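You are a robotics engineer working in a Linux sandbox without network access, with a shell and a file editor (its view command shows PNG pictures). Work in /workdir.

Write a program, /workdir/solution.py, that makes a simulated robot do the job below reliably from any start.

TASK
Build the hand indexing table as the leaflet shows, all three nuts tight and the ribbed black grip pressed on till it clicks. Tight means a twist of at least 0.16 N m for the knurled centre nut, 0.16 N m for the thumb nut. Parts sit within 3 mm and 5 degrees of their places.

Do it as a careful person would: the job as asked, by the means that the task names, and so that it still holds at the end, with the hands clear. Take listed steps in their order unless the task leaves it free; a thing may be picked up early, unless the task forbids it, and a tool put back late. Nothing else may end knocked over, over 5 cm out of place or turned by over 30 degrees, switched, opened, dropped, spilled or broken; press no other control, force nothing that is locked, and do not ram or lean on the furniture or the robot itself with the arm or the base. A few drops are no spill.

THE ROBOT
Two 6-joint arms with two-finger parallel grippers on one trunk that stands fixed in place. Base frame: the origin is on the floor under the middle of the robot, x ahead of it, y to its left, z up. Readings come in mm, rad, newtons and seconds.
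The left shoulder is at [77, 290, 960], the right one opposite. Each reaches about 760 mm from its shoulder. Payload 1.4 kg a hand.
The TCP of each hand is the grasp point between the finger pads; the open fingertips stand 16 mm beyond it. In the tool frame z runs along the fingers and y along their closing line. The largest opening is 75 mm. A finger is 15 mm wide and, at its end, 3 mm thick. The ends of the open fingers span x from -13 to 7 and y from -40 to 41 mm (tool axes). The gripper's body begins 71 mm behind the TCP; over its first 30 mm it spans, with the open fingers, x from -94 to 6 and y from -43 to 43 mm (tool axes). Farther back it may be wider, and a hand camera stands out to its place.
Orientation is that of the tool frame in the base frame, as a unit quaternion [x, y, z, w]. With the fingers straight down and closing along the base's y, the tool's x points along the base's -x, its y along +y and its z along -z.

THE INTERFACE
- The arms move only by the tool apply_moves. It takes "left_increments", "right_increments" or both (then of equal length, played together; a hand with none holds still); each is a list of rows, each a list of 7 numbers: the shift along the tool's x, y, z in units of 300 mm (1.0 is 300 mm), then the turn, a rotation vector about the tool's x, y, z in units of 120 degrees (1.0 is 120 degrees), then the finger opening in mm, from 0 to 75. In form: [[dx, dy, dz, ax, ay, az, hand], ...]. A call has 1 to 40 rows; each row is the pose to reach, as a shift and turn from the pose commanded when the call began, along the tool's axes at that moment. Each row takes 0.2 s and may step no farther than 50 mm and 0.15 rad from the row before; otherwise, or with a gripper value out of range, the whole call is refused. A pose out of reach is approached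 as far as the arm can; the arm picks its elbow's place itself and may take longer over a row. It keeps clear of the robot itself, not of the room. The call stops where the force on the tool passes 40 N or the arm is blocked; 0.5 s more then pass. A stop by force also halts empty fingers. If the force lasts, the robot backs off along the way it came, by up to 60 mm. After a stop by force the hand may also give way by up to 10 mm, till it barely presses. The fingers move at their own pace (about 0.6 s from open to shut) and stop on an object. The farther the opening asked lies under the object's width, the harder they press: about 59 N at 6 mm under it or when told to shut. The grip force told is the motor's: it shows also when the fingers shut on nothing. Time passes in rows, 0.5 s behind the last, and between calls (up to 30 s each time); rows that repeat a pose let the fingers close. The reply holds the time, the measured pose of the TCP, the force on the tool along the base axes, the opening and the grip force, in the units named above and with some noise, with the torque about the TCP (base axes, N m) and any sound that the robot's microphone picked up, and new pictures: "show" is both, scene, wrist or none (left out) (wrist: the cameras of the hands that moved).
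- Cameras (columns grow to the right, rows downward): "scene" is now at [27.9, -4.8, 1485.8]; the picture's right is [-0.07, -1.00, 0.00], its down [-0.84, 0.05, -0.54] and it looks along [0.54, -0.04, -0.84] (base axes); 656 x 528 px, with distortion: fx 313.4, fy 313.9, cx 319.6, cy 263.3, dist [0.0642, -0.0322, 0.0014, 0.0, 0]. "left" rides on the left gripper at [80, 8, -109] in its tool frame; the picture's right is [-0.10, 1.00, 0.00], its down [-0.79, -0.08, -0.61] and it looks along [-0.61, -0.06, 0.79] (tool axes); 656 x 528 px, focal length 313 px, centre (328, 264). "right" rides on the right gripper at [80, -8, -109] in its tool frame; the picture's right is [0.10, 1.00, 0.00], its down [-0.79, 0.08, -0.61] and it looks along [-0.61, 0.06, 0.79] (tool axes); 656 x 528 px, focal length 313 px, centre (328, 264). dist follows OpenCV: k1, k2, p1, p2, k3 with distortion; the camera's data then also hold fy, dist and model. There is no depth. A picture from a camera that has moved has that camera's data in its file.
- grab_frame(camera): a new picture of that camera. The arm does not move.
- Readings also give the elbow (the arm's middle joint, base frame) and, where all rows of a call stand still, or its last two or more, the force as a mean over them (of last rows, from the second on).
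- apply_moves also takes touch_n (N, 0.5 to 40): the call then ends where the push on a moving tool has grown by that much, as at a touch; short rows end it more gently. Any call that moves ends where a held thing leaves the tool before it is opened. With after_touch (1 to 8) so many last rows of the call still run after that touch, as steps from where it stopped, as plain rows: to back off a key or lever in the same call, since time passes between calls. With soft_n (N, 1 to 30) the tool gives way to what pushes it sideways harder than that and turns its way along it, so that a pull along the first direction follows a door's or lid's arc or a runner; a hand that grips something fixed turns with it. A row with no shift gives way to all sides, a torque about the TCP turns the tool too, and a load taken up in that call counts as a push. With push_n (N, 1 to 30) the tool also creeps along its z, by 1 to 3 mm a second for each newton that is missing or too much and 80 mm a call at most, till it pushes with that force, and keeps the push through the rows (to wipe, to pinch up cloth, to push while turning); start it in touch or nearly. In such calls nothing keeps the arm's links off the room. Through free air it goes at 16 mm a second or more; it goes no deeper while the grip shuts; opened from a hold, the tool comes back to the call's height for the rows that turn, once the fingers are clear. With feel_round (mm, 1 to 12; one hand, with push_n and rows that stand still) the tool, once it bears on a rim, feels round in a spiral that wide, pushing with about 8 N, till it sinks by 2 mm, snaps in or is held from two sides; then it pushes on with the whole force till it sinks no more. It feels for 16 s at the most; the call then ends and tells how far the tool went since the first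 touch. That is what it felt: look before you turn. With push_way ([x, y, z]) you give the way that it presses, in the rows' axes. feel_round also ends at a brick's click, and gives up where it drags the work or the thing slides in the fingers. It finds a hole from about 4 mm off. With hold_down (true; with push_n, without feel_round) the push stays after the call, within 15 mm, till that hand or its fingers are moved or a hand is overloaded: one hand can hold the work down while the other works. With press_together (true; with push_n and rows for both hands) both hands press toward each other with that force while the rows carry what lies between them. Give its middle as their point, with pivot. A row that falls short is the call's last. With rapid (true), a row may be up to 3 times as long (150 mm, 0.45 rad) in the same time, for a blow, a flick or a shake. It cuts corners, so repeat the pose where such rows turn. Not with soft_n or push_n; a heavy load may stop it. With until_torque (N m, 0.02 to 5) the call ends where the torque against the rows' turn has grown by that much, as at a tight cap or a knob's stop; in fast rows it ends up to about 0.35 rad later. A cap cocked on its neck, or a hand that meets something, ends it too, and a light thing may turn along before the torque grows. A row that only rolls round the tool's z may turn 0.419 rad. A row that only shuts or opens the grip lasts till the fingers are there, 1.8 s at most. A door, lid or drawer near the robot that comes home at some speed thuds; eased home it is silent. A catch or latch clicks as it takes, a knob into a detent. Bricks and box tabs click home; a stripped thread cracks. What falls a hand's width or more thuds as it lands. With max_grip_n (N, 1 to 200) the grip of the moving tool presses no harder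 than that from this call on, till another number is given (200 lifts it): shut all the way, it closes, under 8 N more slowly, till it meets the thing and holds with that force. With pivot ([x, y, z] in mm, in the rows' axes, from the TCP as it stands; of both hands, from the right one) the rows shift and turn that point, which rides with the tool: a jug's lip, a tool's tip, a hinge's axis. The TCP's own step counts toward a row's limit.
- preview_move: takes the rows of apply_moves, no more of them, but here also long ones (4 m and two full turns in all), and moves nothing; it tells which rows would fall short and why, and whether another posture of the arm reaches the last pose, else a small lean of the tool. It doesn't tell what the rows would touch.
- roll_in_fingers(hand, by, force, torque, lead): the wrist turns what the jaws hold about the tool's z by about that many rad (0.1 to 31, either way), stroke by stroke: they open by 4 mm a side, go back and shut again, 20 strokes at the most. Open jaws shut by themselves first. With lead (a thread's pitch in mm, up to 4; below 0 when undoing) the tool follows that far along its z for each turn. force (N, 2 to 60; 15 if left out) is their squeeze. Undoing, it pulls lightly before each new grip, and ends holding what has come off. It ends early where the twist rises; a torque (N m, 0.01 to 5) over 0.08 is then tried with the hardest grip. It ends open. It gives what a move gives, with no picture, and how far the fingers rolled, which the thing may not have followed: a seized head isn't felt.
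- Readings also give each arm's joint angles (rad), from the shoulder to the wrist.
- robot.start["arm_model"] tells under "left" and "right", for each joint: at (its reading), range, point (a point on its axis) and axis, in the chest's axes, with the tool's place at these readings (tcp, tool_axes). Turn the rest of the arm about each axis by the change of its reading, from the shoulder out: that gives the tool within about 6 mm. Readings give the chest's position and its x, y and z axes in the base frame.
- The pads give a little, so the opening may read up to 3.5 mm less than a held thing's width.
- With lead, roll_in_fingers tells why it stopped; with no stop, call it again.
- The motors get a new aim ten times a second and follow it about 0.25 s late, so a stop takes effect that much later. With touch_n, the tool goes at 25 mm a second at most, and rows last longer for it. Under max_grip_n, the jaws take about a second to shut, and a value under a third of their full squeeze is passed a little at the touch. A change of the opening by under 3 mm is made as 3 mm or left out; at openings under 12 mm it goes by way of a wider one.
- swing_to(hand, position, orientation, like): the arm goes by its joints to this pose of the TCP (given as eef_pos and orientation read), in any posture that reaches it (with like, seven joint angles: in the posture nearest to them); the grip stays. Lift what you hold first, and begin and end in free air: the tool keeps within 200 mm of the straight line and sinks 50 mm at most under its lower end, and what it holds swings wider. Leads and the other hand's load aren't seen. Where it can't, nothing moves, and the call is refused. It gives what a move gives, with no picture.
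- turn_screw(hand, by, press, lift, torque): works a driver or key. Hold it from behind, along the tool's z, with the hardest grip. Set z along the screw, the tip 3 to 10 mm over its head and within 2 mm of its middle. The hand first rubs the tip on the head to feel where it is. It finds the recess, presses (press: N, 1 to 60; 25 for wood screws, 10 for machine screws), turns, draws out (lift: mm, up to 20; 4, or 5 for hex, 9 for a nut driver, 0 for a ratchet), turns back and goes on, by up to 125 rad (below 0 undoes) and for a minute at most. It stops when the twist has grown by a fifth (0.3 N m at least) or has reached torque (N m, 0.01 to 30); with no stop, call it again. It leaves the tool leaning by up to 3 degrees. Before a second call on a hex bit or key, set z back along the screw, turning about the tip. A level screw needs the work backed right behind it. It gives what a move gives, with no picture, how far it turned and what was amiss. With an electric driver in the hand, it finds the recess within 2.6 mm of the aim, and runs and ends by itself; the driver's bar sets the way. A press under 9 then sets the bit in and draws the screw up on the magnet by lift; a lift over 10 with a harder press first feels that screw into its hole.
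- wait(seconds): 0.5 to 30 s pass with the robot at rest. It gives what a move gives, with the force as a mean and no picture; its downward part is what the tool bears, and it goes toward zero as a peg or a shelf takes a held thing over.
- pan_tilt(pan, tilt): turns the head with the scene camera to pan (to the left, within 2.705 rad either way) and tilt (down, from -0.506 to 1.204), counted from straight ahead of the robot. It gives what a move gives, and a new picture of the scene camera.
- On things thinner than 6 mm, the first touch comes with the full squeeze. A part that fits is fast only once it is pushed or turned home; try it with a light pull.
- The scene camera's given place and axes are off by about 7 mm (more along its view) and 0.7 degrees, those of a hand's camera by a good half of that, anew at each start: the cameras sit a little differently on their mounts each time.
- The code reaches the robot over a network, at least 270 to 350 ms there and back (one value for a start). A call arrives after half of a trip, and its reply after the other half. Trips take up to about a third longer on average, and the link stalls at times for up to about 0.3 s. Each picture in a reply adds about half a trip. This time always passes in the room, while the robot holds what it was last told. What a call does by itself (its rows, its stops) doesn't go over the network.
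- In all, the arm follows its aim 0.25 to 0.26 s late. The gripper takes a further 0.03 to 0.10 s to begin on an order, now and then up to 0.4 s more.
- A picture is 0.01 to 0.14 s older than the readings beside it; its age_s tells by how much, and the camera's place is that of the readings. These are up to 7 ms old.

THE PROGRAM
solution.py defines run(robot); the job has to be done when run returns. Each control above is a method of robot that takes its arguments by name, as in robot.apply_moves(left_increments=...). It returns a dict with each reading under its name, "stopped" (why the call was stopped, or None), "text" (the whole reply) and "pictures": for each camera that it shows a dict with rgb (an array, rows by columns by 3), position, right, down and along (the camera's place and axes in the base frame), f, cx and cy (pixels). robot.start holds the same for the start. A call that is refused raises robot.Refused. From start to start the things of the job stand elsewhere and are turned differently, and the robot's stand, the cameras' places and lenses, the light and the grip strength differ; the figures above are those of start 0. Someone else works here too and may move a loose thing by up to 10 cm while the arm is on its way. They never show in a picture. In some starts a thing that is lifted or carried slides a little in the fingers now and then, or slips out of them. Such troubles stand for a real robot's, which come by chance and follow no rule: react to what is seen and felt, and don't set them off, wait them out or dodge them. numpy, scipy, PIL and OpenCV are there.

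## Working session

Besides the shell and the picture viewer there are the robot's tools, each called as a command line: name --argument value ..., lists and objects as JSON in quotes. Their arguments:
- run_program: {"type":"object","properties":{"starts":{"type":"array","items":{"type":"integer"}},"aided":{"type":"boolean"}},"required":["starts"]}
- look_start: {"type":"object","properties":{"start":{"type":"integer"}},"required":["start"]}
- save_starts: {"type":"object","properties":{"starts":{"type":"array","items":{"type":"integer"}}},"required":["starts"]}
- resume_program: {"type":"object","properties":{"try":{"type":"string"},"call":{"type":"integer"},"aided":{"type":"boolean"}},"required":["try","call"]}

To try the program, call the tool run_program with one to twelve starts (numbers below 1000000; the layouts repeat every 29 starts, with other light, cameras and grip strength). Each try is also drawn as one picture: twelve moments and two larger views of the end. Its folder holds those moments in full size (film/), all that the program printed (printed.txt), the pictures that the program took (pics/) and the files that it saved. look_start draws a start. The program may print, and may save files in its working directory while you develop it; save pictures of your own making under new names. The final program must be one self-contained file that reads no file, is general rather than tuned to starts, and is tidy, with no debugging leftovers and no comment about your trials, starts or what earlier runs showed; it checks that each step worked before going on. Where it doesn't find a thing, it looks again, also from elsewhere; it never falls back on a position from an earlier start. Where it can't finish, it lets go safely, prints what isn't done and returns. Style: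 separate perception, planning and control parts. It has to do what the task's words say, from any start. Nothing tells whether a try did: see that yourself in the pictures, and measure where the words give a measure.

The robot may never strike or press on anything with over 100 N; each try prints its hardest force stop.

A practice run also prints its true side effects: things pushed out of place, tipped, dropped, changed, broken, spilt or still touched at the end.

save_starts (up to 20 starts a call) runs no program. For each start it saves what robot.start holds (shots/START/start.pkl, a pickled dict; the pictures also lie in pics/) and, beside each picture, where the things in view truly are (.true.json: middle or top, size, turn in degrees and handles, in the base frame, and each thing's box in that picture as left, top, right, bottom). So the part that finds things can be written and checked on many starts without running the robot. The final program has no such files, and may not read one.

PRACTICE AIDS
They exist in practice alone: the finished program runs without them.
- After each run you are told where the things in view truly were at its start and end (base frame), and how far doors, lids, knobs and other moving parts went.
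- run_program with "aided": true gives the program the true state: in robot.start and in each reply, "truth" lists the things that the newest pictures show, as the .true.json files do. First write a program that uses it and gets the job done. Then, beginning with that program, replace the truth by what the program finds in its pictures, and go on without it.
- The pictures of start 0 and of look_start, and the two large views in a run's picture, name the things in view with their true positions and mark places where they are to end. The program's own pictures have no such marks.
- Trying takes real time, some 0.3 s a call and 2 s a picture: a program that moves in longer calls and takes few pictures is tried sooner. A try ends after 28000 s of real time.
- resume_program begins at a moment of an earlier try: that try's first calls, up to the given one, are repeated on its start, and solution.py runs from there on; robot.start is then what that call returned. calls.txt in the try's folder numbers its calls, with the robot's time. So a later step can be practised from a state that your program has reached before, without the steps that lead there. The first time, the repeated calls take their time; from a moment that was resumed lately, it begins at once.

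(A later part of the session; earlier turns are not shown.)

```bash
cd /workdir; ls; wc -l src/*.py; cat mk.sh final.sh; cat src/a_geometry.py src/b_models.py
```

```text
__pycache__
a.txt
b.txt
base.pkl
base2.pkl
built.py
cal1.py
cal2.py
cal3.py
cal4.py
cal5.py
cal6.py
cal7.py
cal8.py
crop.py
dbg.py
dev.py
dv.py
ed.py
exp1.py
explib.py
final.sh
fitdev.py
fr.py
hand.pkl
kin.py
lay29.pkl
layouts.pkl
leaf29.pkl
lf.py
lg.sh
lw.py
m.png
mk.sh
mklay.py
mo.py
o0150_base.jpg
o0385_base.jpg
pics
pv.py
runs
shots
shp.py
shp2.py
shp3.py
sim.py
solution.py
src
src_bak_0830
src_old
start0
t1.py
t10.py
t11.py
t12.py
t13.py
t14.py
t15.py
t2.py
t3.py
t4.py
t5.py
t6.py
t7.py
t8.py
t9.py
util.py
v.py
x1.py
x2.py
x3.py
x4.py
x5.py
x6.py
x7.py
x8.py
x9.py
zo.py
   200 src/a_geometry.py
   157 src/b_models.py
   251 src/c_vision.py
   127 src/d_parts.py
   130 src/e_arm_model.py
   303 src/f_world.py
   393 src/g_planning.py
   170 src/h_control.py
   321 src/i_skills.py
   262 src/j_job.py
  2314 total
#!/bin/bash
# mk.sh [try snapshot]
cd /workdir; cat src/*.py dbg.py $X > solution.py
if [ -n "$1" ]; then echo "RESUME='/workdir/runs/$1/snap$2.pkl'" >> solution.py; else echo "RESUME=None" >> solution.py; fi
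python3 -m py_compile solution.py && echo built
#!/bin/bash
# the program without development lines
cd /workdir; cat src/*.py | grep -v '^\s*log(\|^\s*snapshot(' > solution.py; python3 -m py_compile solution.py && echo clean built; awk 'length>120' solution.py | wc -l
from collections import Counter, namedtuple
from contextlib import suppress
from copy import copy
from dataclasses import dataclass, field
from functools import cached_property, lru_cache
from itertools import islice

import cv2
import numpy as np
from scipy.spatial import ConvexHull
from scipy.spatial.transform import Rotation

DEG = np.pi / 180
X, Y, Z = np.eye(3)


# ======================================================================================
# Geometry: poses are 4 x 4 matrices in mm; a twist is [shift, rotation vector]
# ======================================================================================

def unit(v):
    return v / np.maximum(np.linalg.norm(v, axis=-1, keepdims=True), 1e-12)


def rot(vector):
    vector = np.asarray(vector, float)
    return Rotation.from_rotvec(vector.reshape(-1, 3)).as_matrix().reshape(vector.shape + (3,))


def rotvec(R):
    return Rotation.from_matrix(R).as_rotvec()


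def pose(p=(0, 0, 0), R=None):
    T = np.eye(4)
    T[:3, 3] = p
    if R is not None:
        T[:3, :3] = R
    return T


def flat(x, y, z, yaw=0.0):
    return pose((x, y, z), rot(Z * yaw))


def inv(T):
    return pose(-T[:3, :3].T @ T[:3, 3], T[:3, :3].T)


def carry(T, points):
    return np.asarray(points, float) @ T[:3, :3].T + T[:3, 3]


def shifted(T, by):
    return pose(by) @ T


def from_twist(twist):
    return pose(twist[:3], rot(twist[3:]))


def to_twist(T):
    return np.r_[T[:3, 3], rotvec(T[:3, :3])]


def heading(T):
    return np.arctan2(T[1, 0], T[0, 0])


def wrap(angle, period=2 * np.pi):
    return (angle + period / 2) % period - period / 2


def spin(axis, angle, point=(0, 0, 0)):
    """The motion that turns about an axis through a point; angle may be an array."""
    R = rot(np.multiply.outer(angle, axis))
    T = np.tile(np.eye(4), R.shape[:-2] + (1, 1))
    T[..., :3, :3], T[..., :3, 3] = R, point - R @ np.asarray(point, float)
    return T


def angle_about(axis, a, b):
    """The turn about an axis that brings direction a nearest to b; all may be arrays."""
    return np.arctan2((axis * np.cross(a, b)).sum(-1), (a * b).sum(-1) - (axis * a).sum(-1) * (axis * b).sum(-1))


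def apart(A, B):
    """The distance and the angle between two poses."""
    twist = to_twist(inv(A) @ B)
    return np.linalg.norm(twist[:3]), np.linalg.norm(twist[3:])


class Solid:
    """A convex body given by its corners, with its faces and points along its edges."""

    def __init__(self, corners, colour, sharp=25 * DEG, spacing=1.2):
        self.corners, self.colour = np.asarray(corners, float), colour
        hull = ConvexHull(self.corners)
        self.planes = np.unique(hull.equations.round(5), axis=0)
        rows = []
        for face, (triangle, neighbours) in enumerate(zip(hull.simplices, hull.neighbors)):
            for k, other in enumerate(neighbours):
                n1, n2 = hull.equations[face, :3], hull.equations[other, :3]
                if other < face or n1 @ n2 > 0.99999:
                    continue
                a, b = self.corners[np.delete(triangle, k)]
                count = max(1, round(np.linalg.norm(b - a) / spacing))
                for s in (np.arange(count) + 0.5) / count:
                    rows.append(np.r_[a + s * (b - a), unit(b - a), n1, n2, n1 @ n2 < np.cos(sharp)])
        self.edges = np.array(rows)


def ring(radius, count=None):
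    count = count or int(np.clip(4 * round(radius * 0.7), 16, 64))
    angles = (np.arange(count) + 0.5) * 2 * np.pi / count
    return radius / np.cos(np.pi / count) ** 0.8 * np.c_[np.cos(angles), np.sin(angles)]


def box(xs, ys, zs, colour):
    return Solid([(x, y, z) for x in xs for y in ys for z in zs], colour)


def rod(radius, span, colour, at=(0, 0), axis=2):
    """A cylinder along a coordinate axis; at gives its other two coordinates."""
    return Solid(np.vstack([np.insert(ring(radius) + at, axis, end, axis=1) for end in span]), colour)


def hole(radius, centre, normal):
    """The rim of a round opening, as edge points."""
    normal = np.asarray(normal, float)
    u = unit(np.cross(normal, X if abs(normal[0]) < 0.9 else Y))
    spokes = unit(ring(radius, int(max(16, 5 * radius))) @ np.array([u, np.cross(normal, u)]))
    normals = np.tile(normal, (len(spokes), 1))
    return np.c_[centre + radius * spokes, np.cross(normal, spokes), normals, normals, np.ones(len(spokes))]


def line(a, b, normal, spacing=1.2):
    """A straight edge drawn on a face, as edge points."""
    a, b = np.asarray(a, float), np.asarray(b, float)
    count = max(1, round(np.linalg.norm(b - a) / spacing))
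    return np.array([np.r_[a + s * (b - a), unit(b - a), normal, normal, 1] for s in (np.arange(count) + 0.5) / count])


class Shape:
    """A rigid thing made of convex solids; marks are further edges, plain solids show none."""

    def __init__(self, solids, marks=(), plain=()):
        self.solids, self.marks = list(solids) + list(plain), marks
        self.planes = np.vstack([s.planes for s in self.solids])
        self.starts = np.cumsum([0] + [len(s.planes) for s in self.solids[:-1]])
        self.corners = np.vstack([s.corners for s in self.solids])
        self.colours = np.array([s.colour for s in self.solids])
        edges = np.vstack([s.edges for s in solids] + list(marks) + [np.zeros((0, 13))])
        p, n1, n2 = edges[:, :3], edges[:, 6:9], edges[:, 9:12]
        a, b, c = (self.distance(p + 0.05 * d) < 0 for d in (n1 - n2, n2 - n1, n1 + n2))
        seam = (edges[:, 12] > 0) & (np.abs((n1 * n2).sum(1)) < 0.9) & (a.astype(int) + b + c != 0)
        seam &= ~(c & (a != b))
        self.edges = edges[~seam & (self.distance(p) > -0.15)]

    @cached_property
    def probes(self):
        """Points all over the shape's edges, about 3 mm apart."""
        points = np.vstack([self.corners] + [s.edges[:, :3] for s in self.solids])
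        return points[np.unique((points / 3).round(), axis=0, return_index=True)[1]]

    @cached_property
    def bounds(self):
        return self.corners.min(0), self.corners.max(0)

    @cached_property
    def middle(self):
        return np.mean(self.bounds, axis=0)

    def distance(self, points):
        """About how far points lie outside the shape; negative inside."""
        heights = points @ self.planes[:, :3].T + self.planes[:, 3]
        return np.maximum.reduceat(heights, self.starts, axis=1).min(1)

    def cast(self, origin, rays):
        """For each ray the multiple of it at which it enters the shape, and the solid hit."""
        slope = (rays @ self.planes[:, :3].T).astype(np.float32)
        slope[slope == 0] = 1e-9
        t = -(self.planes[:, :3] @ origin + self.planes[:, 3]).astype(np.float32) / slope
        enter = np.maximum.reduceat(np.where(slope < 0, t, -np.inf), self.starts, axis=1)
        leave = np.minimum.reduceat(np.where(slope > 0, t, np.inf), self.starts, axis=1)
        enter = np.where((enter < leave) & (enter > 0), enter, np.inf)
        return enter.min(1), enter.argmin(1)


def gap(a, place_a, b, place_b, enough=15.0):
    """About how far two shapes are apart, up to enough; negative where they overlap."""
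    result = enough
    for shape, other, T in ((a, b, inv(place_a) @ place_b), (b, a, inv(place_b) @ place_a)):
        (low, high), hull = shape.bounds, carry(T, other.corners)
        if (hull.min(0) > high + enough).any() or (hull.max(0) < low - enough).any():
            return enough
        points = carry(T, other.probes)
        points = points[((points > low - result) & (points < high + result)).all(1)]
        result = shape.distance(points).min(initial=result)
    return result


# ======================================================================================
# Models: each part's axes are those it has in the finished table. The table's own frame
# has its origin on the bench under the spindle, x away from the robot and z up.
# ======================================================================================

BENCH = 740.0
WORM_X, WORM_Z, PEDESTAL_Y, PIN_SPACING = -43.6, 36.6, 44.0, 17.0


def lathe(profile, colour, at=(0, 0), axis=2, sharp=25 * DEG):
    """A convex turned body from (radius, place along the axis) pairs."""
    count = len(ring(profile[0][0]))
    return Solid(np.vstack([np.insert(ring(r, count) + at, axis, h, axis=1) for r, h in profile]), colour, sharp)


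def base_shape():
    def outline(inset, z):
        return [(x + (10 - inset) * np.cos(a), y + (10 - inset) * np.sin(a), z)
                for k, (x, y) in enumerate([(46, 50), (-70, 50), (-70, -50), (46, -50)])
                for a in (90 * k + np.arange(0, 91, 15)) * DEG]

    solids = [Solid(outline(0, 0) + outline(0, 12.5) + outline(1.5, 14), "grey"),
              rod(7.9, (14, 84.5), "light"), rod(3.9, (84.5, 93), "light")]
    for s in (1, -1):
        across = (s * PEDESTAL_Y - 6.9, s * PEDESTAL_Y + 6.9)
        solids += [lathe([(4.75, 14), (4.75, 14.5), (2.8, 16.3)], "dark", at, sharp=55 * DEG)
                   for at in ((43, s * 47), (-69, s * 18))]
        solids += [box((WORM_X + t * 10.4, WORM_X + t * 23.9), across, (14, 36.6), "grey") for t in (1, -1)]
        solids += [box((WORM_X - 10.4, WORM_X + 10.4), across, (14, 23.3), "grey"),
                   rod(2.85, (36.6, 45.8), "light", (WORM_X + PIN_SPACING, s * PEDESTAL_Y)),
                   rod(2.9, (36.6, 58.1), "light", (WORM_X - PIN_SPACING, s * PEDESTAL_Y))]
    return Shape(solids)


def bearing_shape():
    return Shape([rod(23.8, (12.2, 17), "steel"), rod(23.8, (0, 4.8), "steel")],
                 [hole(8.1, 17 * Z, Z), hole(8.1, 0 * Z, -Z)], [rod(21.3, (4.8, 12.2), "dark")])


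def wheel_shape():
    return Shape([rod(33.6, (0, 11.8), "brass"), rod(17.8, (11.8, 30), "brass")], [hole(8.1, 30 * Z, Z), hole(8.1, 0 * Z, -Z)])


def plate_shape():
    marks = [hole(8.3, 26 * Z, Z), hole(8.3, 0 * Z, -Z)]
    for k in range(4):
        slot = carry(flat(0, 0, 12, k * np.pi / 2), [(45, 3.75, 0), (24, 3.75, 0), (24, -3.75, 0), (45, -3.75, 0)])
        marks += [line(a, b, Z) for a, b in zip(slot, slot[1:])]
    return Shape([rod(47.55, (0, 12), "steel"), rod(17.8, (12, 26), "steel")], marks)


def nut_shape(radius, collar, bore, colour):
    return Shape([rod(radius, (4, 14), colour), rod(collar, (0, 4), colour)],
                 [hole(bore, 14 * Z, Z), hole(bore, 0 * Z, -Z)])


def arch(radius, centre, side, up):
    """The half of a hole's rim that lies up (1) or down (-1) from its centre, on a face towards side * y."""
    rim = hole(radius, np.array(centre), side * Y)
    rim[:, 9:12] = -up * Z
    return rim[(rim[:, 2] - centre[2]) * up > 0]


def shell_shape():
    solids, marks = [], []
    for s in (1, -1):
        solids += [box((s * 6, s * 10.2), (-7.5, 7.5), (3.2, 16), "brass")]
        solids += [box((s * 6, s * 13.05), (t * 7.5, t * 11.25), (0, 16), "brass") for t in (1, -1)]
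        marks += [arch(6, (0, s * 11.25, 16), s, -1), line((-6, s * 11.25, 0), (6, s * 11.25, 0), s * Y)]
    return Shape(solids, marks, [box((-6, 6), (-11.25, 11.25), (3.2, 10), "brass")])


def clamp_shape():
    legs = [box((s * 6, s * 23.95), (-6.9, 6.9), (0, 6), "red") for s in (1, -1)]
    holes = [hole(3.15, np.array([s * PIN_SPACING, 0, z]), n) for s in (1, -1) for z, n in ((15.4, Z), (0, -Z))]
    shape = Shape([box((-23.95, 23.95), (-6.9, 6.9), (6, 15.4), "red")] + legs, holes)
    notch = (np.abs(shape.edges[:, 0]) < 6.1) & (np.abs(shape.edges[:, 2] - 3.1) < 3)
    shape.edges = np.vstack([shape.edges[~notch]] + [arch(6, (0, s * 6.9, 0), s, 1) for s in (1, -1)])
    return shape


def worm_solids():
    return [rod(r, span, "steel", axis=1) for r, span in
            ((5.95, (-61, 55.8)), (4.9, (-74.6, -61)), (10.7, (-17.8, 17.8)), (8.9, (-31.4, -26.9)),
             (8.9, (26.9, 31.4)))]


def cradle_solids():
    posts = [box((s * 6.5, s * 15.9), (t * 39.9, t * 47.9), (-16.3, 2.4), "light") for s in (1, -1) for t in (1, -1)]
    return [box((-20, 20), (-56, 56), (-16.7, -16.3), "light")] + posts


def grip_solids():
    return [lathe([(20, 11), (20, -8.6), (18.4, -10.2)], "dark", axis=1)]


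def grip_marks():
    return [hole(4.4, 11 * Y, Y), hole(12.5, -10.2 * Y, -Y)]


def stand_solids():
    rails = [box((s * 13.6, s * 18.7), (-17.8, 17.8), (-20.6, -16.1), "light") for s in (1, -1)]
    return [box((-26, 26), (-20, 20), (-21, -20.6), "light")] + rails


def gear_shape():
    return Shape([rod(26, (0, 18), "orange")], [hole(5.5, 18 * Z, Z)])


def leaflet_shape():
    """A leaning card; its top edge hardly shows against the wall."""
    side = [(0, 0), (193, 0), (134, 265)]
    shape = Shape([Solid([(x, y, z) for x, z in side for y in (-210, 210)], "light", spacing=6)])
    shape.edges = shape.edges[shape.edges[:, 2] < 200]
    return shape


@lru_cache(maxsize=None)
def finger_shape(opening):
    """The two fingers at a whole number of millimetres apart, in the tool's frame."""
    # z, x at the camera's side, x at the back, y inside, y outside
    sections = [(15.5, 6, -6.5, 0, 2.8), (-5, 6, -24, 0.3, 6.5), (-11, 6, -30, 0.5, 7.6), (-50, 7, -78, 2.5, 24),
                (-64, 7, -94, 3, 25.5)]
    return Shape([], plain=[
        Solid([(x, s * (y + opening / 2), c[0]) for c in pair for x in c[1:3] for y in c[3:]], "dark", spacing=3)
        for s in (1, -1) for pair in zip(sections, sections[1:])])


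def wrist_shape():
    """The gripper's body, the wrist behind it, and the camera on its stalk."""
    boxes = [((-94, 9), (-46, 46), (-101, -61)), ((-84, -4), (-42, 42), (-215, -101)),
             ((-4, 80), (-14, 14), (-140, -108)), ((66, 106), (-28, 28), (-142, -100))]
    return Shape([], plain=[Solid([(x, y, z) for x in xs for y in ys for z in zs], "dark", spacing=4)
                            for xs, ys, zs in boxes])


@lru_cache(maxsize=None)
def hand_marks(opening):
    """The edges of the hand that its own camera sees."""
    lines = [([(5.44, -0.69, 15), (6.33, 2.36, 15), (5.84, 7.48, -11.3), (6.3, 23.6, -51.2)], X),
             ([(5.44, -0.69, 15), (8.86, 2.55, -50)], X),
             ([(-5.89, -0.08, 15), (-23.57, 0.31, -5), (-39.59, 1.63, -22)], -Y)]
    marks = [hole(1.08, np.array([2.13, y, -80.0]), -Z) for y in (-19.94, 0, 19.94)] * 3
    for flip in ([1, 1, 1], [1, -1, 1]):
        for points, normal in lines:
            points = (points + Y * opening / 2) * flip
            marks += [line(a, b, normal * flip) for a, b in zip(points, points[1:])]
    return Shape([], marks, [box((-84, -4), (-42, 42), (-215, -150), "dark")])


BASE, LEAFLET, WRIST = base_shape(), leaflet_shape(), wrist_shape()
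PALM = Shape([], plain=WRIST.solids[:2])
LEAFLET_FOOT = Shape([Solid([(x, y, z) for x, z in ((0, 0), (25, 0), (25, 50)) for y in (-210, 210)], "light")])
PLATFORM = Shape([], plain=[Solid([(x, y, z) for x in (-100, 173) for y in (-420, 420) for z in (700, 915)], "dark",
                                  spacing=8)])
```

```bash
cd /workdir; cat src/c_vision.py src/d_parts.py
```

```text
# ======================================================================================
# Perception I: one picture. Colours tell roughly where a thing is, edges tell exactly.
# A "body" is a pair of a shape and its pose; here poses are in the camera's frame.
# ======================================================================================

COLOURS = ["bench", "light", "steel", "grey", "dark", "red", "brass", "orange"]
Fit = namedtuple("Fit", "T cov support count")


def ramp(value, low, high):
    return np.clip((value - low) / (high - low), 0, 1)


def root(cov):
    values, vectors = np.linalg.eigh(cov)
    return vectors * np.sqrt(np.maximum(values, 1e-12))


class View:
    """A picture without distortion; T is the pose of its camera."""

    def __init__(self, picture):
        self.rgb, self.f = picture["rgb"], picture["f"]
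        self.centre = np.array([picture["cx"], picture["cy"]]) - 0.5
        if picture.get("dist") is not None:
            given, ideal = (np.array([[self.f, 0, self.centre[0]], [0, fy, self.centre[1]], [0, 0, 1]])
                            for fy in (picture.get("fy", self.f), self.f))
            self.rgb = cv2.undistort(self.rgb, given, np.asarray(picture["dist"], float), None, ideal)
        axes = np.c_[picture["right"], picture["down"], picture["along"]]
        self.T = pose(picture["position"], Rotation.from_matrix(axes).as_matrix())
        self.size = np.array(self.rgb.shape[1::-1])
        self.image = cv2.GaussianBlur(np.sqrt(self.rgb.astype(np.float32) / 255 + 0.02), (0, 0), 0.6)

    def project(self, points):
        return points[..., :2] / np.maximum(points[..., 2:], 1) * self.f + self.centre

    def rays(self, pixels):
        return np.concatenate([(pixels - self.centre) / self.f, np.ones(pixels.shape[:-1] + (1,))], -1)

    def shows(self, pixels, border=3):
        return ((pixels > border) & (pixels < self.size - 1 - border)).all(-1)

    @staticmethod
    def sample(image, pixels):
        pixels = pixels.astype(np.float32)
        return cv2.remap(image, pixels[..., 0], pixels[..., 1], cv2.INTER_LINEAR, borderMode=cv2.BORDER_REPLICATE)

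    @cached_property
    def colours(self):
        """How well each pixel suits each of COLOURS, judged against the green bench near it."""
        r, g, b = cv2.split(np.log(cv2.GaussianBlur(self.rgb.astype(np.float32), (0, 0), 0.6) + 8))
        tones = np.dstack([r - g, b - g, g])
        lit = g > min(np.log(50), np.median(g))
        green = lit & (r - g < np.percentile((r - g)[lit], 2) + 0.09)
        sums = cv2.GaussianBlur(np.dstack([tones, np.ones_like(g)]) * green[..., None], (0, 0), 25)
        bench = (sums[..., :3] + 0.02 * np.median(tones[green], axis=0)) / (sums[..., 3:] + 0.02)
        redness, blueness, brightness = cv2.split((tones - bench).astype(np.float32))
        red = ramp(redness + 0.6 * blueness, 0.33, 0.48)
        warm = ramp(-blueness, 0.1, 0.25) * (1 - red)
        orange = ramp(redness - 0.75 + 0.58 * np.exp(1.4 * blueness), -0.04, 0.04)
        clipped = ramp(r, np.log(240), np.log(255))
        black = ramp(-brightness, 0.55, 0.85) * (1 - red)
        neutral = ramp(redness, 0.06, 0.15) * (1 - warm) * (1 - red)
        light = neutral * ramp(brightness, -0.3, -0.05)
        dark = np.maximum(neutral * ramp(-brightness, 0.1, 0.35), black)
        glint = neutral * ramp(brightness, 0.15, 0.4)
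        other = np.maximum.reduce([ramp(redness, 0.06, 0.15), warm, black])
        return np.dstack([1 - other, light, np.maximum(light, 0.4 * other * (1 - warm) * (1 - red)),
                          neutral * (0.5 + 0.5 * ramp(blueness, 0.08, 0.18)), dark, red,
                          np.maximum(warm * (1 - 0.5 * orange), 0.5 * glint),
                          np.maximum(warm * (0.5 + 0.5 * np.maximum(orange, 0.8 * clipped)), 0.5 * glint)])

    @cached_property
    def edge_directions(self):
        """The picture's gradient directions, as doubled angles so that both polarities count."""
        image = cv2.GaussianBlur(self.image, (0, 0), 1.0)
        gx, gy = cv2.Sobel(image, -1, 1, 0) / 8, cv2.Sobel(image, -1, 0, 1) / 8
        xx, xy, yy = (gx * gx).sum(2), (gx * gy).sum(2), (gy * gy).sum(2)
        return cv2.GaussianBlur(np.dstack([xx - yy, 2 * xy]) / (xx + yy + 0.02 ** 2)[..., None], (0, 0), 1.2)

    def cover(self, bodies, grow=2):
        """The pixels that the bodies take up."""
        mask = np.zeros(self.rgb.shape[:2], np.uint8)
        for shape, T in bodies:
            for solid in shape.solids:
                points = carry(T, solid.corners)
                if points[:, 2].max() > 20:
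                    points[:, 2] = np.maximum(points[:, 2], 5)
                    cv2.fillConvexPoly(mask, cv2.convexHull(self.project(points).round().astype(np.int32)), 1)
        return cv2.dilate(mask, np.ones((2 * grow + 1,) * 2, np.uint8)) > 0


def template(view, shape, T):
    """Points on a body with the colour each should show, and points of the bench round it."""
    outline = view.project(carry(T, shape.corners))
    step = max(0.7, np.sqrt(cv2.contourArea(cv2.convexHull(outline.astype(np.float32))) / 130),
               np.sqrt(np.prod(np.ptp(outline, axis=0)) / 1200))
    blur = round(1.6 / step)
    low, high = outline.min(0) - (blur + 2.5) * step, outline.max(0) + (blur + 3) * step
    pixels = np.stack(np.meshgrid(*(np.arange(a, b, step) for a, b in zip(low, high))), -1)
    rays, back = view.rays(pixels).reshape(-1, 3), inv(T)
    depth, solid = shape.cast(back[:3, 3], rays @ back[:3, :3].T)
    inside = np.isfinite(depth)
    away = cv2.distanceTransform((~inside).reshape(pixels.shape[:2]).astype(np.uint8), cv2.DIST_L2, 3).ravel()
    keep = inside | ((away > blur + 0.5) & (away < blur + 2.5))
    colour = np.where(inside, np.array([COLOURS.index(c) for c in shape.colours])[solid], 0)
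    return (rays * np.where(inside, depth, T[2, 3])[:, None])[keep], colour[keep]


def likeness(view, points, colour, hidden, enough=0.7):
    """How well a template, laid at each of several places, suits the picture: 0 to 1. It counts less where not
    enough of it is in view."""
    pixels = view.project(points)
    u, v = np.moveaxis(np.clip(pixels.round(), 0, view.size - 1).astype(int), -1, 0)
    seen = view.shows(pixels) & ~hidden[v, u]
    suits = view.colours[v, u, colour] * seen
    body, bench = colour > 0, colour == 0
    share = seen[..., body].sum(-1) / max(1, body.sum())
    within = suits[..., body].sum(-1) / (seen[..., body].sum(-1) + 1)
    around = (suits[..., bench].sum(-1) + 3) / (seen[..., bench].sum(-1) + 5)
    return within * around * ramp(share, 0.1, enough) * (0.8 + 0.2 * share)


def search(view, shape, rest, turns, low, high, hidden, count=4):
    """The best (likeness, pose in the room) of a shape that lies as in rest, within a rectangle."""
    corners = carry(rest, shape.corners)
    extent, middle = np.ptp(corners, axis=0), (corners.min(0) + corners.max(0)) / 2
    step = np.clip(extent[:2].min() / 7, 2.5, 8)
    yaws = np.linspace(*turns, 1 + int(np.ptp(turns) * extent[:2].max() / (3 * step)))
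    places = np.mgrid[low[0]:high[0]:step, low[1]:high[1]:step, 0:1].reshape(3, -1).T
    camera = inv(view.T)
    centres = carry(camera, places + middle * Z)
    pixels = view.project(centres)
    ahead = view.shows(pixels) & (centres[:, 2] > extent.max() / 2 + 30)
    places, pixels = places[ahead], pixels[ahead].astype(int)
    hint = view.colours[..., COLOURS.index(shape.colours[0])] * ~hidden
    places = places[cv2.blur(hint, (7, 7))[pixels[:, 1], pixels[:, 0]] > 0.2]
    scores, best_yaws = np.zeros(len(places)), np.zeros(len(places))
    cells = (places[:, :2] // 80) @ [1, 1000]
    for cell in np.unique(cells):
        group = np.flatnonzero(cells == cell)
        centre = places[group].mean(0)
        shifts = (places[group] - centre) @ camera[:3, :3].T
        for yaw in yaws:
            points, colour = template(view, shape, camera @ flat(*centre, yaw) @ pose(-middle * [1, 1, 0]) @ rest)
            score = likeness(view, points + shifts[:, None], colour, hidden)
            best_yaws[group] = np.where(score > scores[group], yaw, best_yaws[group])
            scores[group] = np.maximum(score, scores[group])
            if score.max() < 0.1:
                break
    found = []
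    while len(found) < count and scores.max(initial=0) > 0.15:
        k = scores.argmax()
        found.append((scores[k], flat(*places[k], best_yaws[k]) @ pose(-middle * [1, 1, 0]) @ rest))
        scores[np.linalg.norm(places - places[k], axis=1) < 0.6 * extent[:2].max()] = 0
    return found


def edge_normals(view, T, edges):
    along = unit(view.project(carry(T, edges[:, :3] + 0.05 * edges[:, 3:6])) - view.project(carry(T, edges[:, :3])))
    return np.c_[-along[:, 1], along[:, 0]]


def visible_edges(view, shape, T, others=()):
    """A body's creases and outlines that neither it nor the other bodies hide."""
    eye, edges = inv(T)[:3, 3], shape.edges
    a, b = ((edges[:, k:k + 3] * (eye - edges[:, :3])).sum(1) > 0 for k in (6, 9))
    edges = edges[(a != b) | (a & (edges[:, 12] > 0))]
    points = carry(T, edges[:, :3])
    keep = (points[:, 2] > 20) & view.shows(view.project(points))
    edges, points = edges[keep], points[keep]
    keep = shape.cast(eye, edges[:, :3] - eye)[0] > 1 - 1 / points[:, 2]
    edges, points = edges[keep], points[keep]
    pixels, normals, depth = view.project(points), edge_normals(view, T, edges), points[:, 2:]
    keep = np.ones(len(edges), bool)
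    for other, place in others:
        back = inv(place)
        for side in (-2, 2):
            rays = (view.rays(pixels + side * normals) * depth) @ back[:3, :3].T
            keep &= other.cast(back[:3, 3], rays)[0] > 1 - 1.5 / depth[:, 0]
    return edges[keep]


def edge_candidates(view, pixels, normals, reach):
    """Offsets and strengths of the four clearest picture edges across each model edge."""
    steps, along = np.arange(-reach - 1, reach + 1.01, 0.5), np.c_[normals[:, 1], -normals[:, 0]]
    at = pixels[:, None] + steps[:, None] * normals[:, None]
    a, b, c = (view.sample(view.image, at + k * along[:, None]) for k in (-1.2, 0, 1.2))
    mean = (a + b + c) / 3
    slope = np.linalg.norm(mean[:, 2:] - mean[:, :-2], axis=2)
    sideways = np.linalg.norm(a - c, axis=2)[:, 2:-2] / 2.4
    left, peak, right = slope[:, :-2], slope[:, 1:-1], slope[:, 2:]
    strength = (peak > left) * (peak >= right) * peak ** 4
    strength /= (peak ** 2 + 0.03 ** 2) * (peak ** 2 + 4 * sideways ** 2 + 1e-9)
    offset = steps[2:-2] + 0.25 * (left - right) / np.minimum(left - 2 * peak + right, -1e-6)
    best = np.argsort(-strength, axis=1)[:, :4]
    strength = np.take_along_axis(strength, best, 1)
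    return np.where(strength > 0, np.take_along_axis(offset, best, 1), 0), strength


def edge_motion(view, T, edges, normals):
    """Pixels that each edge moves across itself for a twist of the body."""
    points = carry(T, edges[:, :3])
    gain = (np.c_[normals, -(normals * points[:, :2]).sum(1) / points[:, 2]] * view.f / points[:, 2:]) @ T[:3, :3]
    return np.c_[gain, np.cross(edges[:, :3], gain)]


def slide(view, shape, T, cov, others, reach):
    """The pose moved to where its edges, slid over the picture by up to reach pixels, lie best."""
    edges = visible_edges(view, shape, T, others)
    if len(edges) < 8:
        return T
    edges = edges[::max(1, len(edges) // 250)]
    n, spread = edge_normals(view, T, edges), root(cov)
    shifts = np.mgrid[-reach:reach + 1:1.5, -reach:reach + 1:1.5].reshape(2, -1).T
    found = view.sample(view.edge_directions, view.project(carry(T, edges[:, :3]))[:, None] + shifts)
    agreement = found[..., 0] * (n[:, :1] ** 2 - n[:, 1:] ** 2) + found[..., 1] * 2 * n[:, :1] * n[:, 1:]
    J, weight = edge_motion(view, T, edges, n) @ spread, 10 / len(edges)
    wanted = n @ shifts[agreement.mean(0).argmax()]
    return T @ from_twist(spread @ np.linalg.solve(np.eye(6) + weight * J.T @ J, weight * J.T @ wanted))


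def fit_edges(view, shape, guess, cov, others=(), reaches=(8, 4, 2.5), start=None):
    """The likeliest pose of a body, given a guess with the covariance of its twist."""
    spread = root(cov)
    u = np.zeros(6) if start is None else np.linalg.solve(spread, to_twist(inv(guess) @ start))
    for reach in reaches:
        T = guess @ from_twist(spread @ u)
        edges = visible_edges(view, shape, T, others)
        if len(edges) < 12:
            return Fit(guess, cov, 0.0, 0)
        normals = edge_normals(view, T, edges)
        offset, strength = edge_candidates(view, view.project(carry(T, edges[:, :3])), normals, reach)
        J, change = edge_motion(view, T, edges, normals) @ spread, np.zeros(6)
        for sigma in np.geomspace(reach / 2, max(0.45, reach / 8), 10):
            weight = strength * np.exp(-0.5 * ((offset - (J @ change)[:, None]) / sigma) ** 2)
            weight /= (weight.sum(1, keepdims=True) + 0.25) * sigma ** 2 * (1 + len(edges) / 150)
            information = np.eye(6) + (J.T * weight.sum(1)) @ J
            change = np.linalg.solve(information, J.T @ (weight * offset).sum(1) - u)
        u = u + change
    support = (strength * np.exp(-0.5 * ((offset - (J @ change)[:, None]) / 0.6) ** 2)).max(1).mean()
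    return Fit(guess @ from_twist(spread @ u), spread @ np.linalg.solve(information, spread.T), support, len(edges))


def locate(view, shape, guess, cov, others=(), reach=12):
    """fit_edges from the guess itself and from the best slide of it; the better of the two."""
    starts = (None, slide(view, shape, guess, cov, others, reach))
    return max((fit_edges(view, shape, guess, cov, others, (6, 3.5, 2.5), start) for start in starts),
               key=lambda fit: fit.support)


# ======================================================================================
# Models: the kinds of part, how they may lie, how they may be held and where they go
# ======================================================================================

LEANS = np.arange(-20, 51, 5)


@dataclass(eq=False)
class Grasp:
    T: np.ndarray  # the tool's pose in the part's frame
    width: float
    cost: float


def leaning(lean):
    """The hand's orientation with the fingers down and leaning by so many degrees towards x, the camera behind."""
    return rot(-Y * lean * DEG) @ np.diag([-1.0, 1, -1])


def pinches(at, width, yaw=0, leans=LEANS, cost=0.0):
    """Grasps from above with the fingers' lowest point over at; with yaw 0 they close along y."""
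    grasps = []
    for lean in leans:
        R, tip = leaning(lean), np.array([2, 0, 6.2 * np.sign(lean)]) * np.sin(lean * DEG)
        grasps.append(Grasp(flat(*at, yaw * DEG) @ pose(tip - 15.5 * R[:, 2], R), width, cost + (lean / 25) ** 2))
    return grasps


def turns(axis, degrees):
    return spin(axis, np.arange(0, 360, degrees) * DEG)


def set_down(shape, R):
    """The pose in which a shape that is turned by R touches the bench, with its middle over the origin."""
    return pose([*-(R @ shape.middle)[:2], BENCH - (shape.corners @ R[2]).min()], R)


class Rest:
    """A way in which a part may lie on the bench: with a direction of its own pointing down."""

    def __init__(self, kind, down):
        self.kind, self.down = kind, down
        axis = X if down[2] else np.cross(down, -Z)
        R = rot(axis * np.arccos(-down[2]))
        self.T = pose((set_down(kind.shape, R)[2, 3] + kind.underside) * Z, R)
        self.same, self.alike = (some[some[:, :3, :3] @ down @ down > 0.999] for some in (kind.same, kind.alike))
        self.yaws = (0, 2 * np.pi / len(self.same) if len(self.same) <= 2 else 0)  # headings that look different

    @cached_property
    def grasps(self):
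        """Plain grasps from above."""
        corners = carry(self.T, self.kind.shape.corners)
        at, size = [*carry(self.T, self.kind.shape.middle)[:2], BENCH + 3], np.ptp(corners, axis=0)
        return [Grasp(inv(self.T) @ grasp.T, width, grasp.cost) for yaw, width in ((0, size[1]), (90, size[0]))
                for grasp in pinches(at, width, yaw) if width < 55]

    @cached_property
    def tippings(self):
        """Grasps in which the part can be tipped by a right angle towards its usual rest, with its pose after it."""
        shape, down, found = self.kind.shape, self.down, []
        others = [rest.down for rest in self.kind.rests[:2] if abs(rest.down @ down) < 0.01]
        for new_down in others[:1]:
            reaches = [n * min(((shape.corners - shape.middle) @ n).max() - 6.9, 5) for n in (down, new_down)]
            for before, after in ((-38, 46), (46, -38)):
                z = np.cos(before * DEG) * down + np.sin(abs(before) * DEG) * new_down
                x = np.sign(before) * unit(down - z * (z @ down))
                R = np.c_[x, np.cross(z, x), z]
                grasp = Grasp(pose(shape.middle + sum(reaches) - 15.5 * z, R), np.ptp(shape.corners @ R[:, 1]), 0)
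                found.append((grasp, set_down(shape, leaning(after) @ R.T)))
        return found


@dataclass(eq=False)
class Kind:
    name: str
    shape: Shape
    weight: float  # N
    seats: list = ()  # places in the table's frame; none for a thing that is no part of the table
    grasps: list = ()
    same: np.ndarray = field(default_factory=lambda: turns(Z, 180))  # the turns after which it is held the same way
    alike: np.ndarray = None  # the turns after which it may be fitted just as well
    entry: float = 0.0  # how far from its seat it first meets the table
    way: np.ndarray = field(default_factory=lambda: -Z)  # the direction in which it goes on
    falls: tuple = ()  # the directions that may point down after a fall; first one at right angles to -z
    underside: float = 0.0  # how far it reaches below its shape
    twists: tuple = (0,)  # degrees by which a rough look may mistake its heading
    squeeze: float = 0.0  # of a nut: the grip in N with which the fingers slip on it only when it is well tight
    holder: "Kind" = None  # what it lies in at first; both have the same frame

    def __post_init__(self):
        self.alike = self.same if self.alike is None else self.alike
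        self.rests = [Rest(self, down) for down in (-Z, *self.falls)]
        if self.holder:
            self.nested = Shape(self.shape.solids + self.holder.shape.solids, self.shape.marks)


def both_sides(x, z):
    return [pose((x, s * PEDESTAL_Y, z)) for s in (1, -1)]


GEAR = Kind("sample gear", gear_shape(), 1.0, same=turns(Z, 10))
CRADLE = Kind("worm's cradle", Shape(cradle_solids()), 0.4, underside=3.3)
STAND = Kind("grip's stand", Shape(stand_solids()), 0.2, underside=3)
BEARING = Kind("thrust bearing", bearing_shape(), 1.6, [pose(14 * Z)], pinches((0, 0, 4), 47), turns(Z, 10),
               entry=79, falls=(X,))
WHEEL = Kind("worm wheel", wheel_shape(), 4.2, [pose(31 * Z)], pinches((0, 0, 15.5), 35), turns(Z, 10),
             entry=62, falls=(Z,))
SHELL = Kind("half shell", shell_shape(), 0.3, both_sides(WORM_X, 20.7),
             pinches((0, 0, 3), 22.5) + pinches((0, 0, 3), 26, 90, cost=1), entry=16, falls=(X, Y, Z), twists=(0, 90))
WORM = Kind("worm shaft", Shape(worm_solids()), 1.9, [pose((WORM_X, 0, WORM_Z))],
            [g for yaw, cost in ((90, 1.5), (-90, 0)) for g in pinches((0, -68, -7), 10, yaw, LEANS[::2], cost)],
            turns(Y, 7.5), entry=8, underside=-0.4, holder=CRADLE)
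CLAMP = Kind("saddle clamp", clamp_shape(), 0.2, both_sides(WORM_X, 36.6),
             pinches((0, 0, 5), 48, 90) + pinches((-15, 0, 5), 14, cost=1) + pinches((15, 0, 5), 14, cost=1),
             entry=21.5, falls=(Y, Z))
THUMB_NUT = Kind("thumb nut", nut_shape(12.3, 7, 3.15, "dark"), 0.2, both_sides(WORM_X - PIN_SPACING, 53),
                 pinches((0, 0, 3.5), 24), turns(Z, 10), entry=5.2, falls=(X, Z), squeeze=38)
GRIP = Kind("hand grip", Shape(grip_solids(), grip_marks()), 0.3, [pose((WORM_X, -72, WORM_Z))],
            [g for yaw in (90, -90) for g in pinches((0, -1, -8), 40, yaw, np.arange(-20, 41, 10))],
            turns(Y, 7.5), entry=14, way=Y, falls=(Y, -Y), holder=STAND)
PLATE = Kind("face plate", plate_shape(), 2.5, [pose(61 * Z)], pinches((0, 0, 14), 34.5), turns(Z, 10), turns(Z, 90),
             entry=32, falls=(Z,), twists=tuple(range(0, 90, 10)))
CENTRE_NUT = Kind("centre nut", nut_shape(15.85, 9, 4.15, "orange"), 0.3, [pose(87 * Z)], pinches((0, 0, 3.5), 31),
                  turns(Z, 10), entry=6, falls=(X, Z), squeeze=31)
STEPS = [BEARING, WHEEL, SHELL, WORM, CLAMP, THUMB_NUT, GRIP, PLATE, CENTRE_NUT]
```

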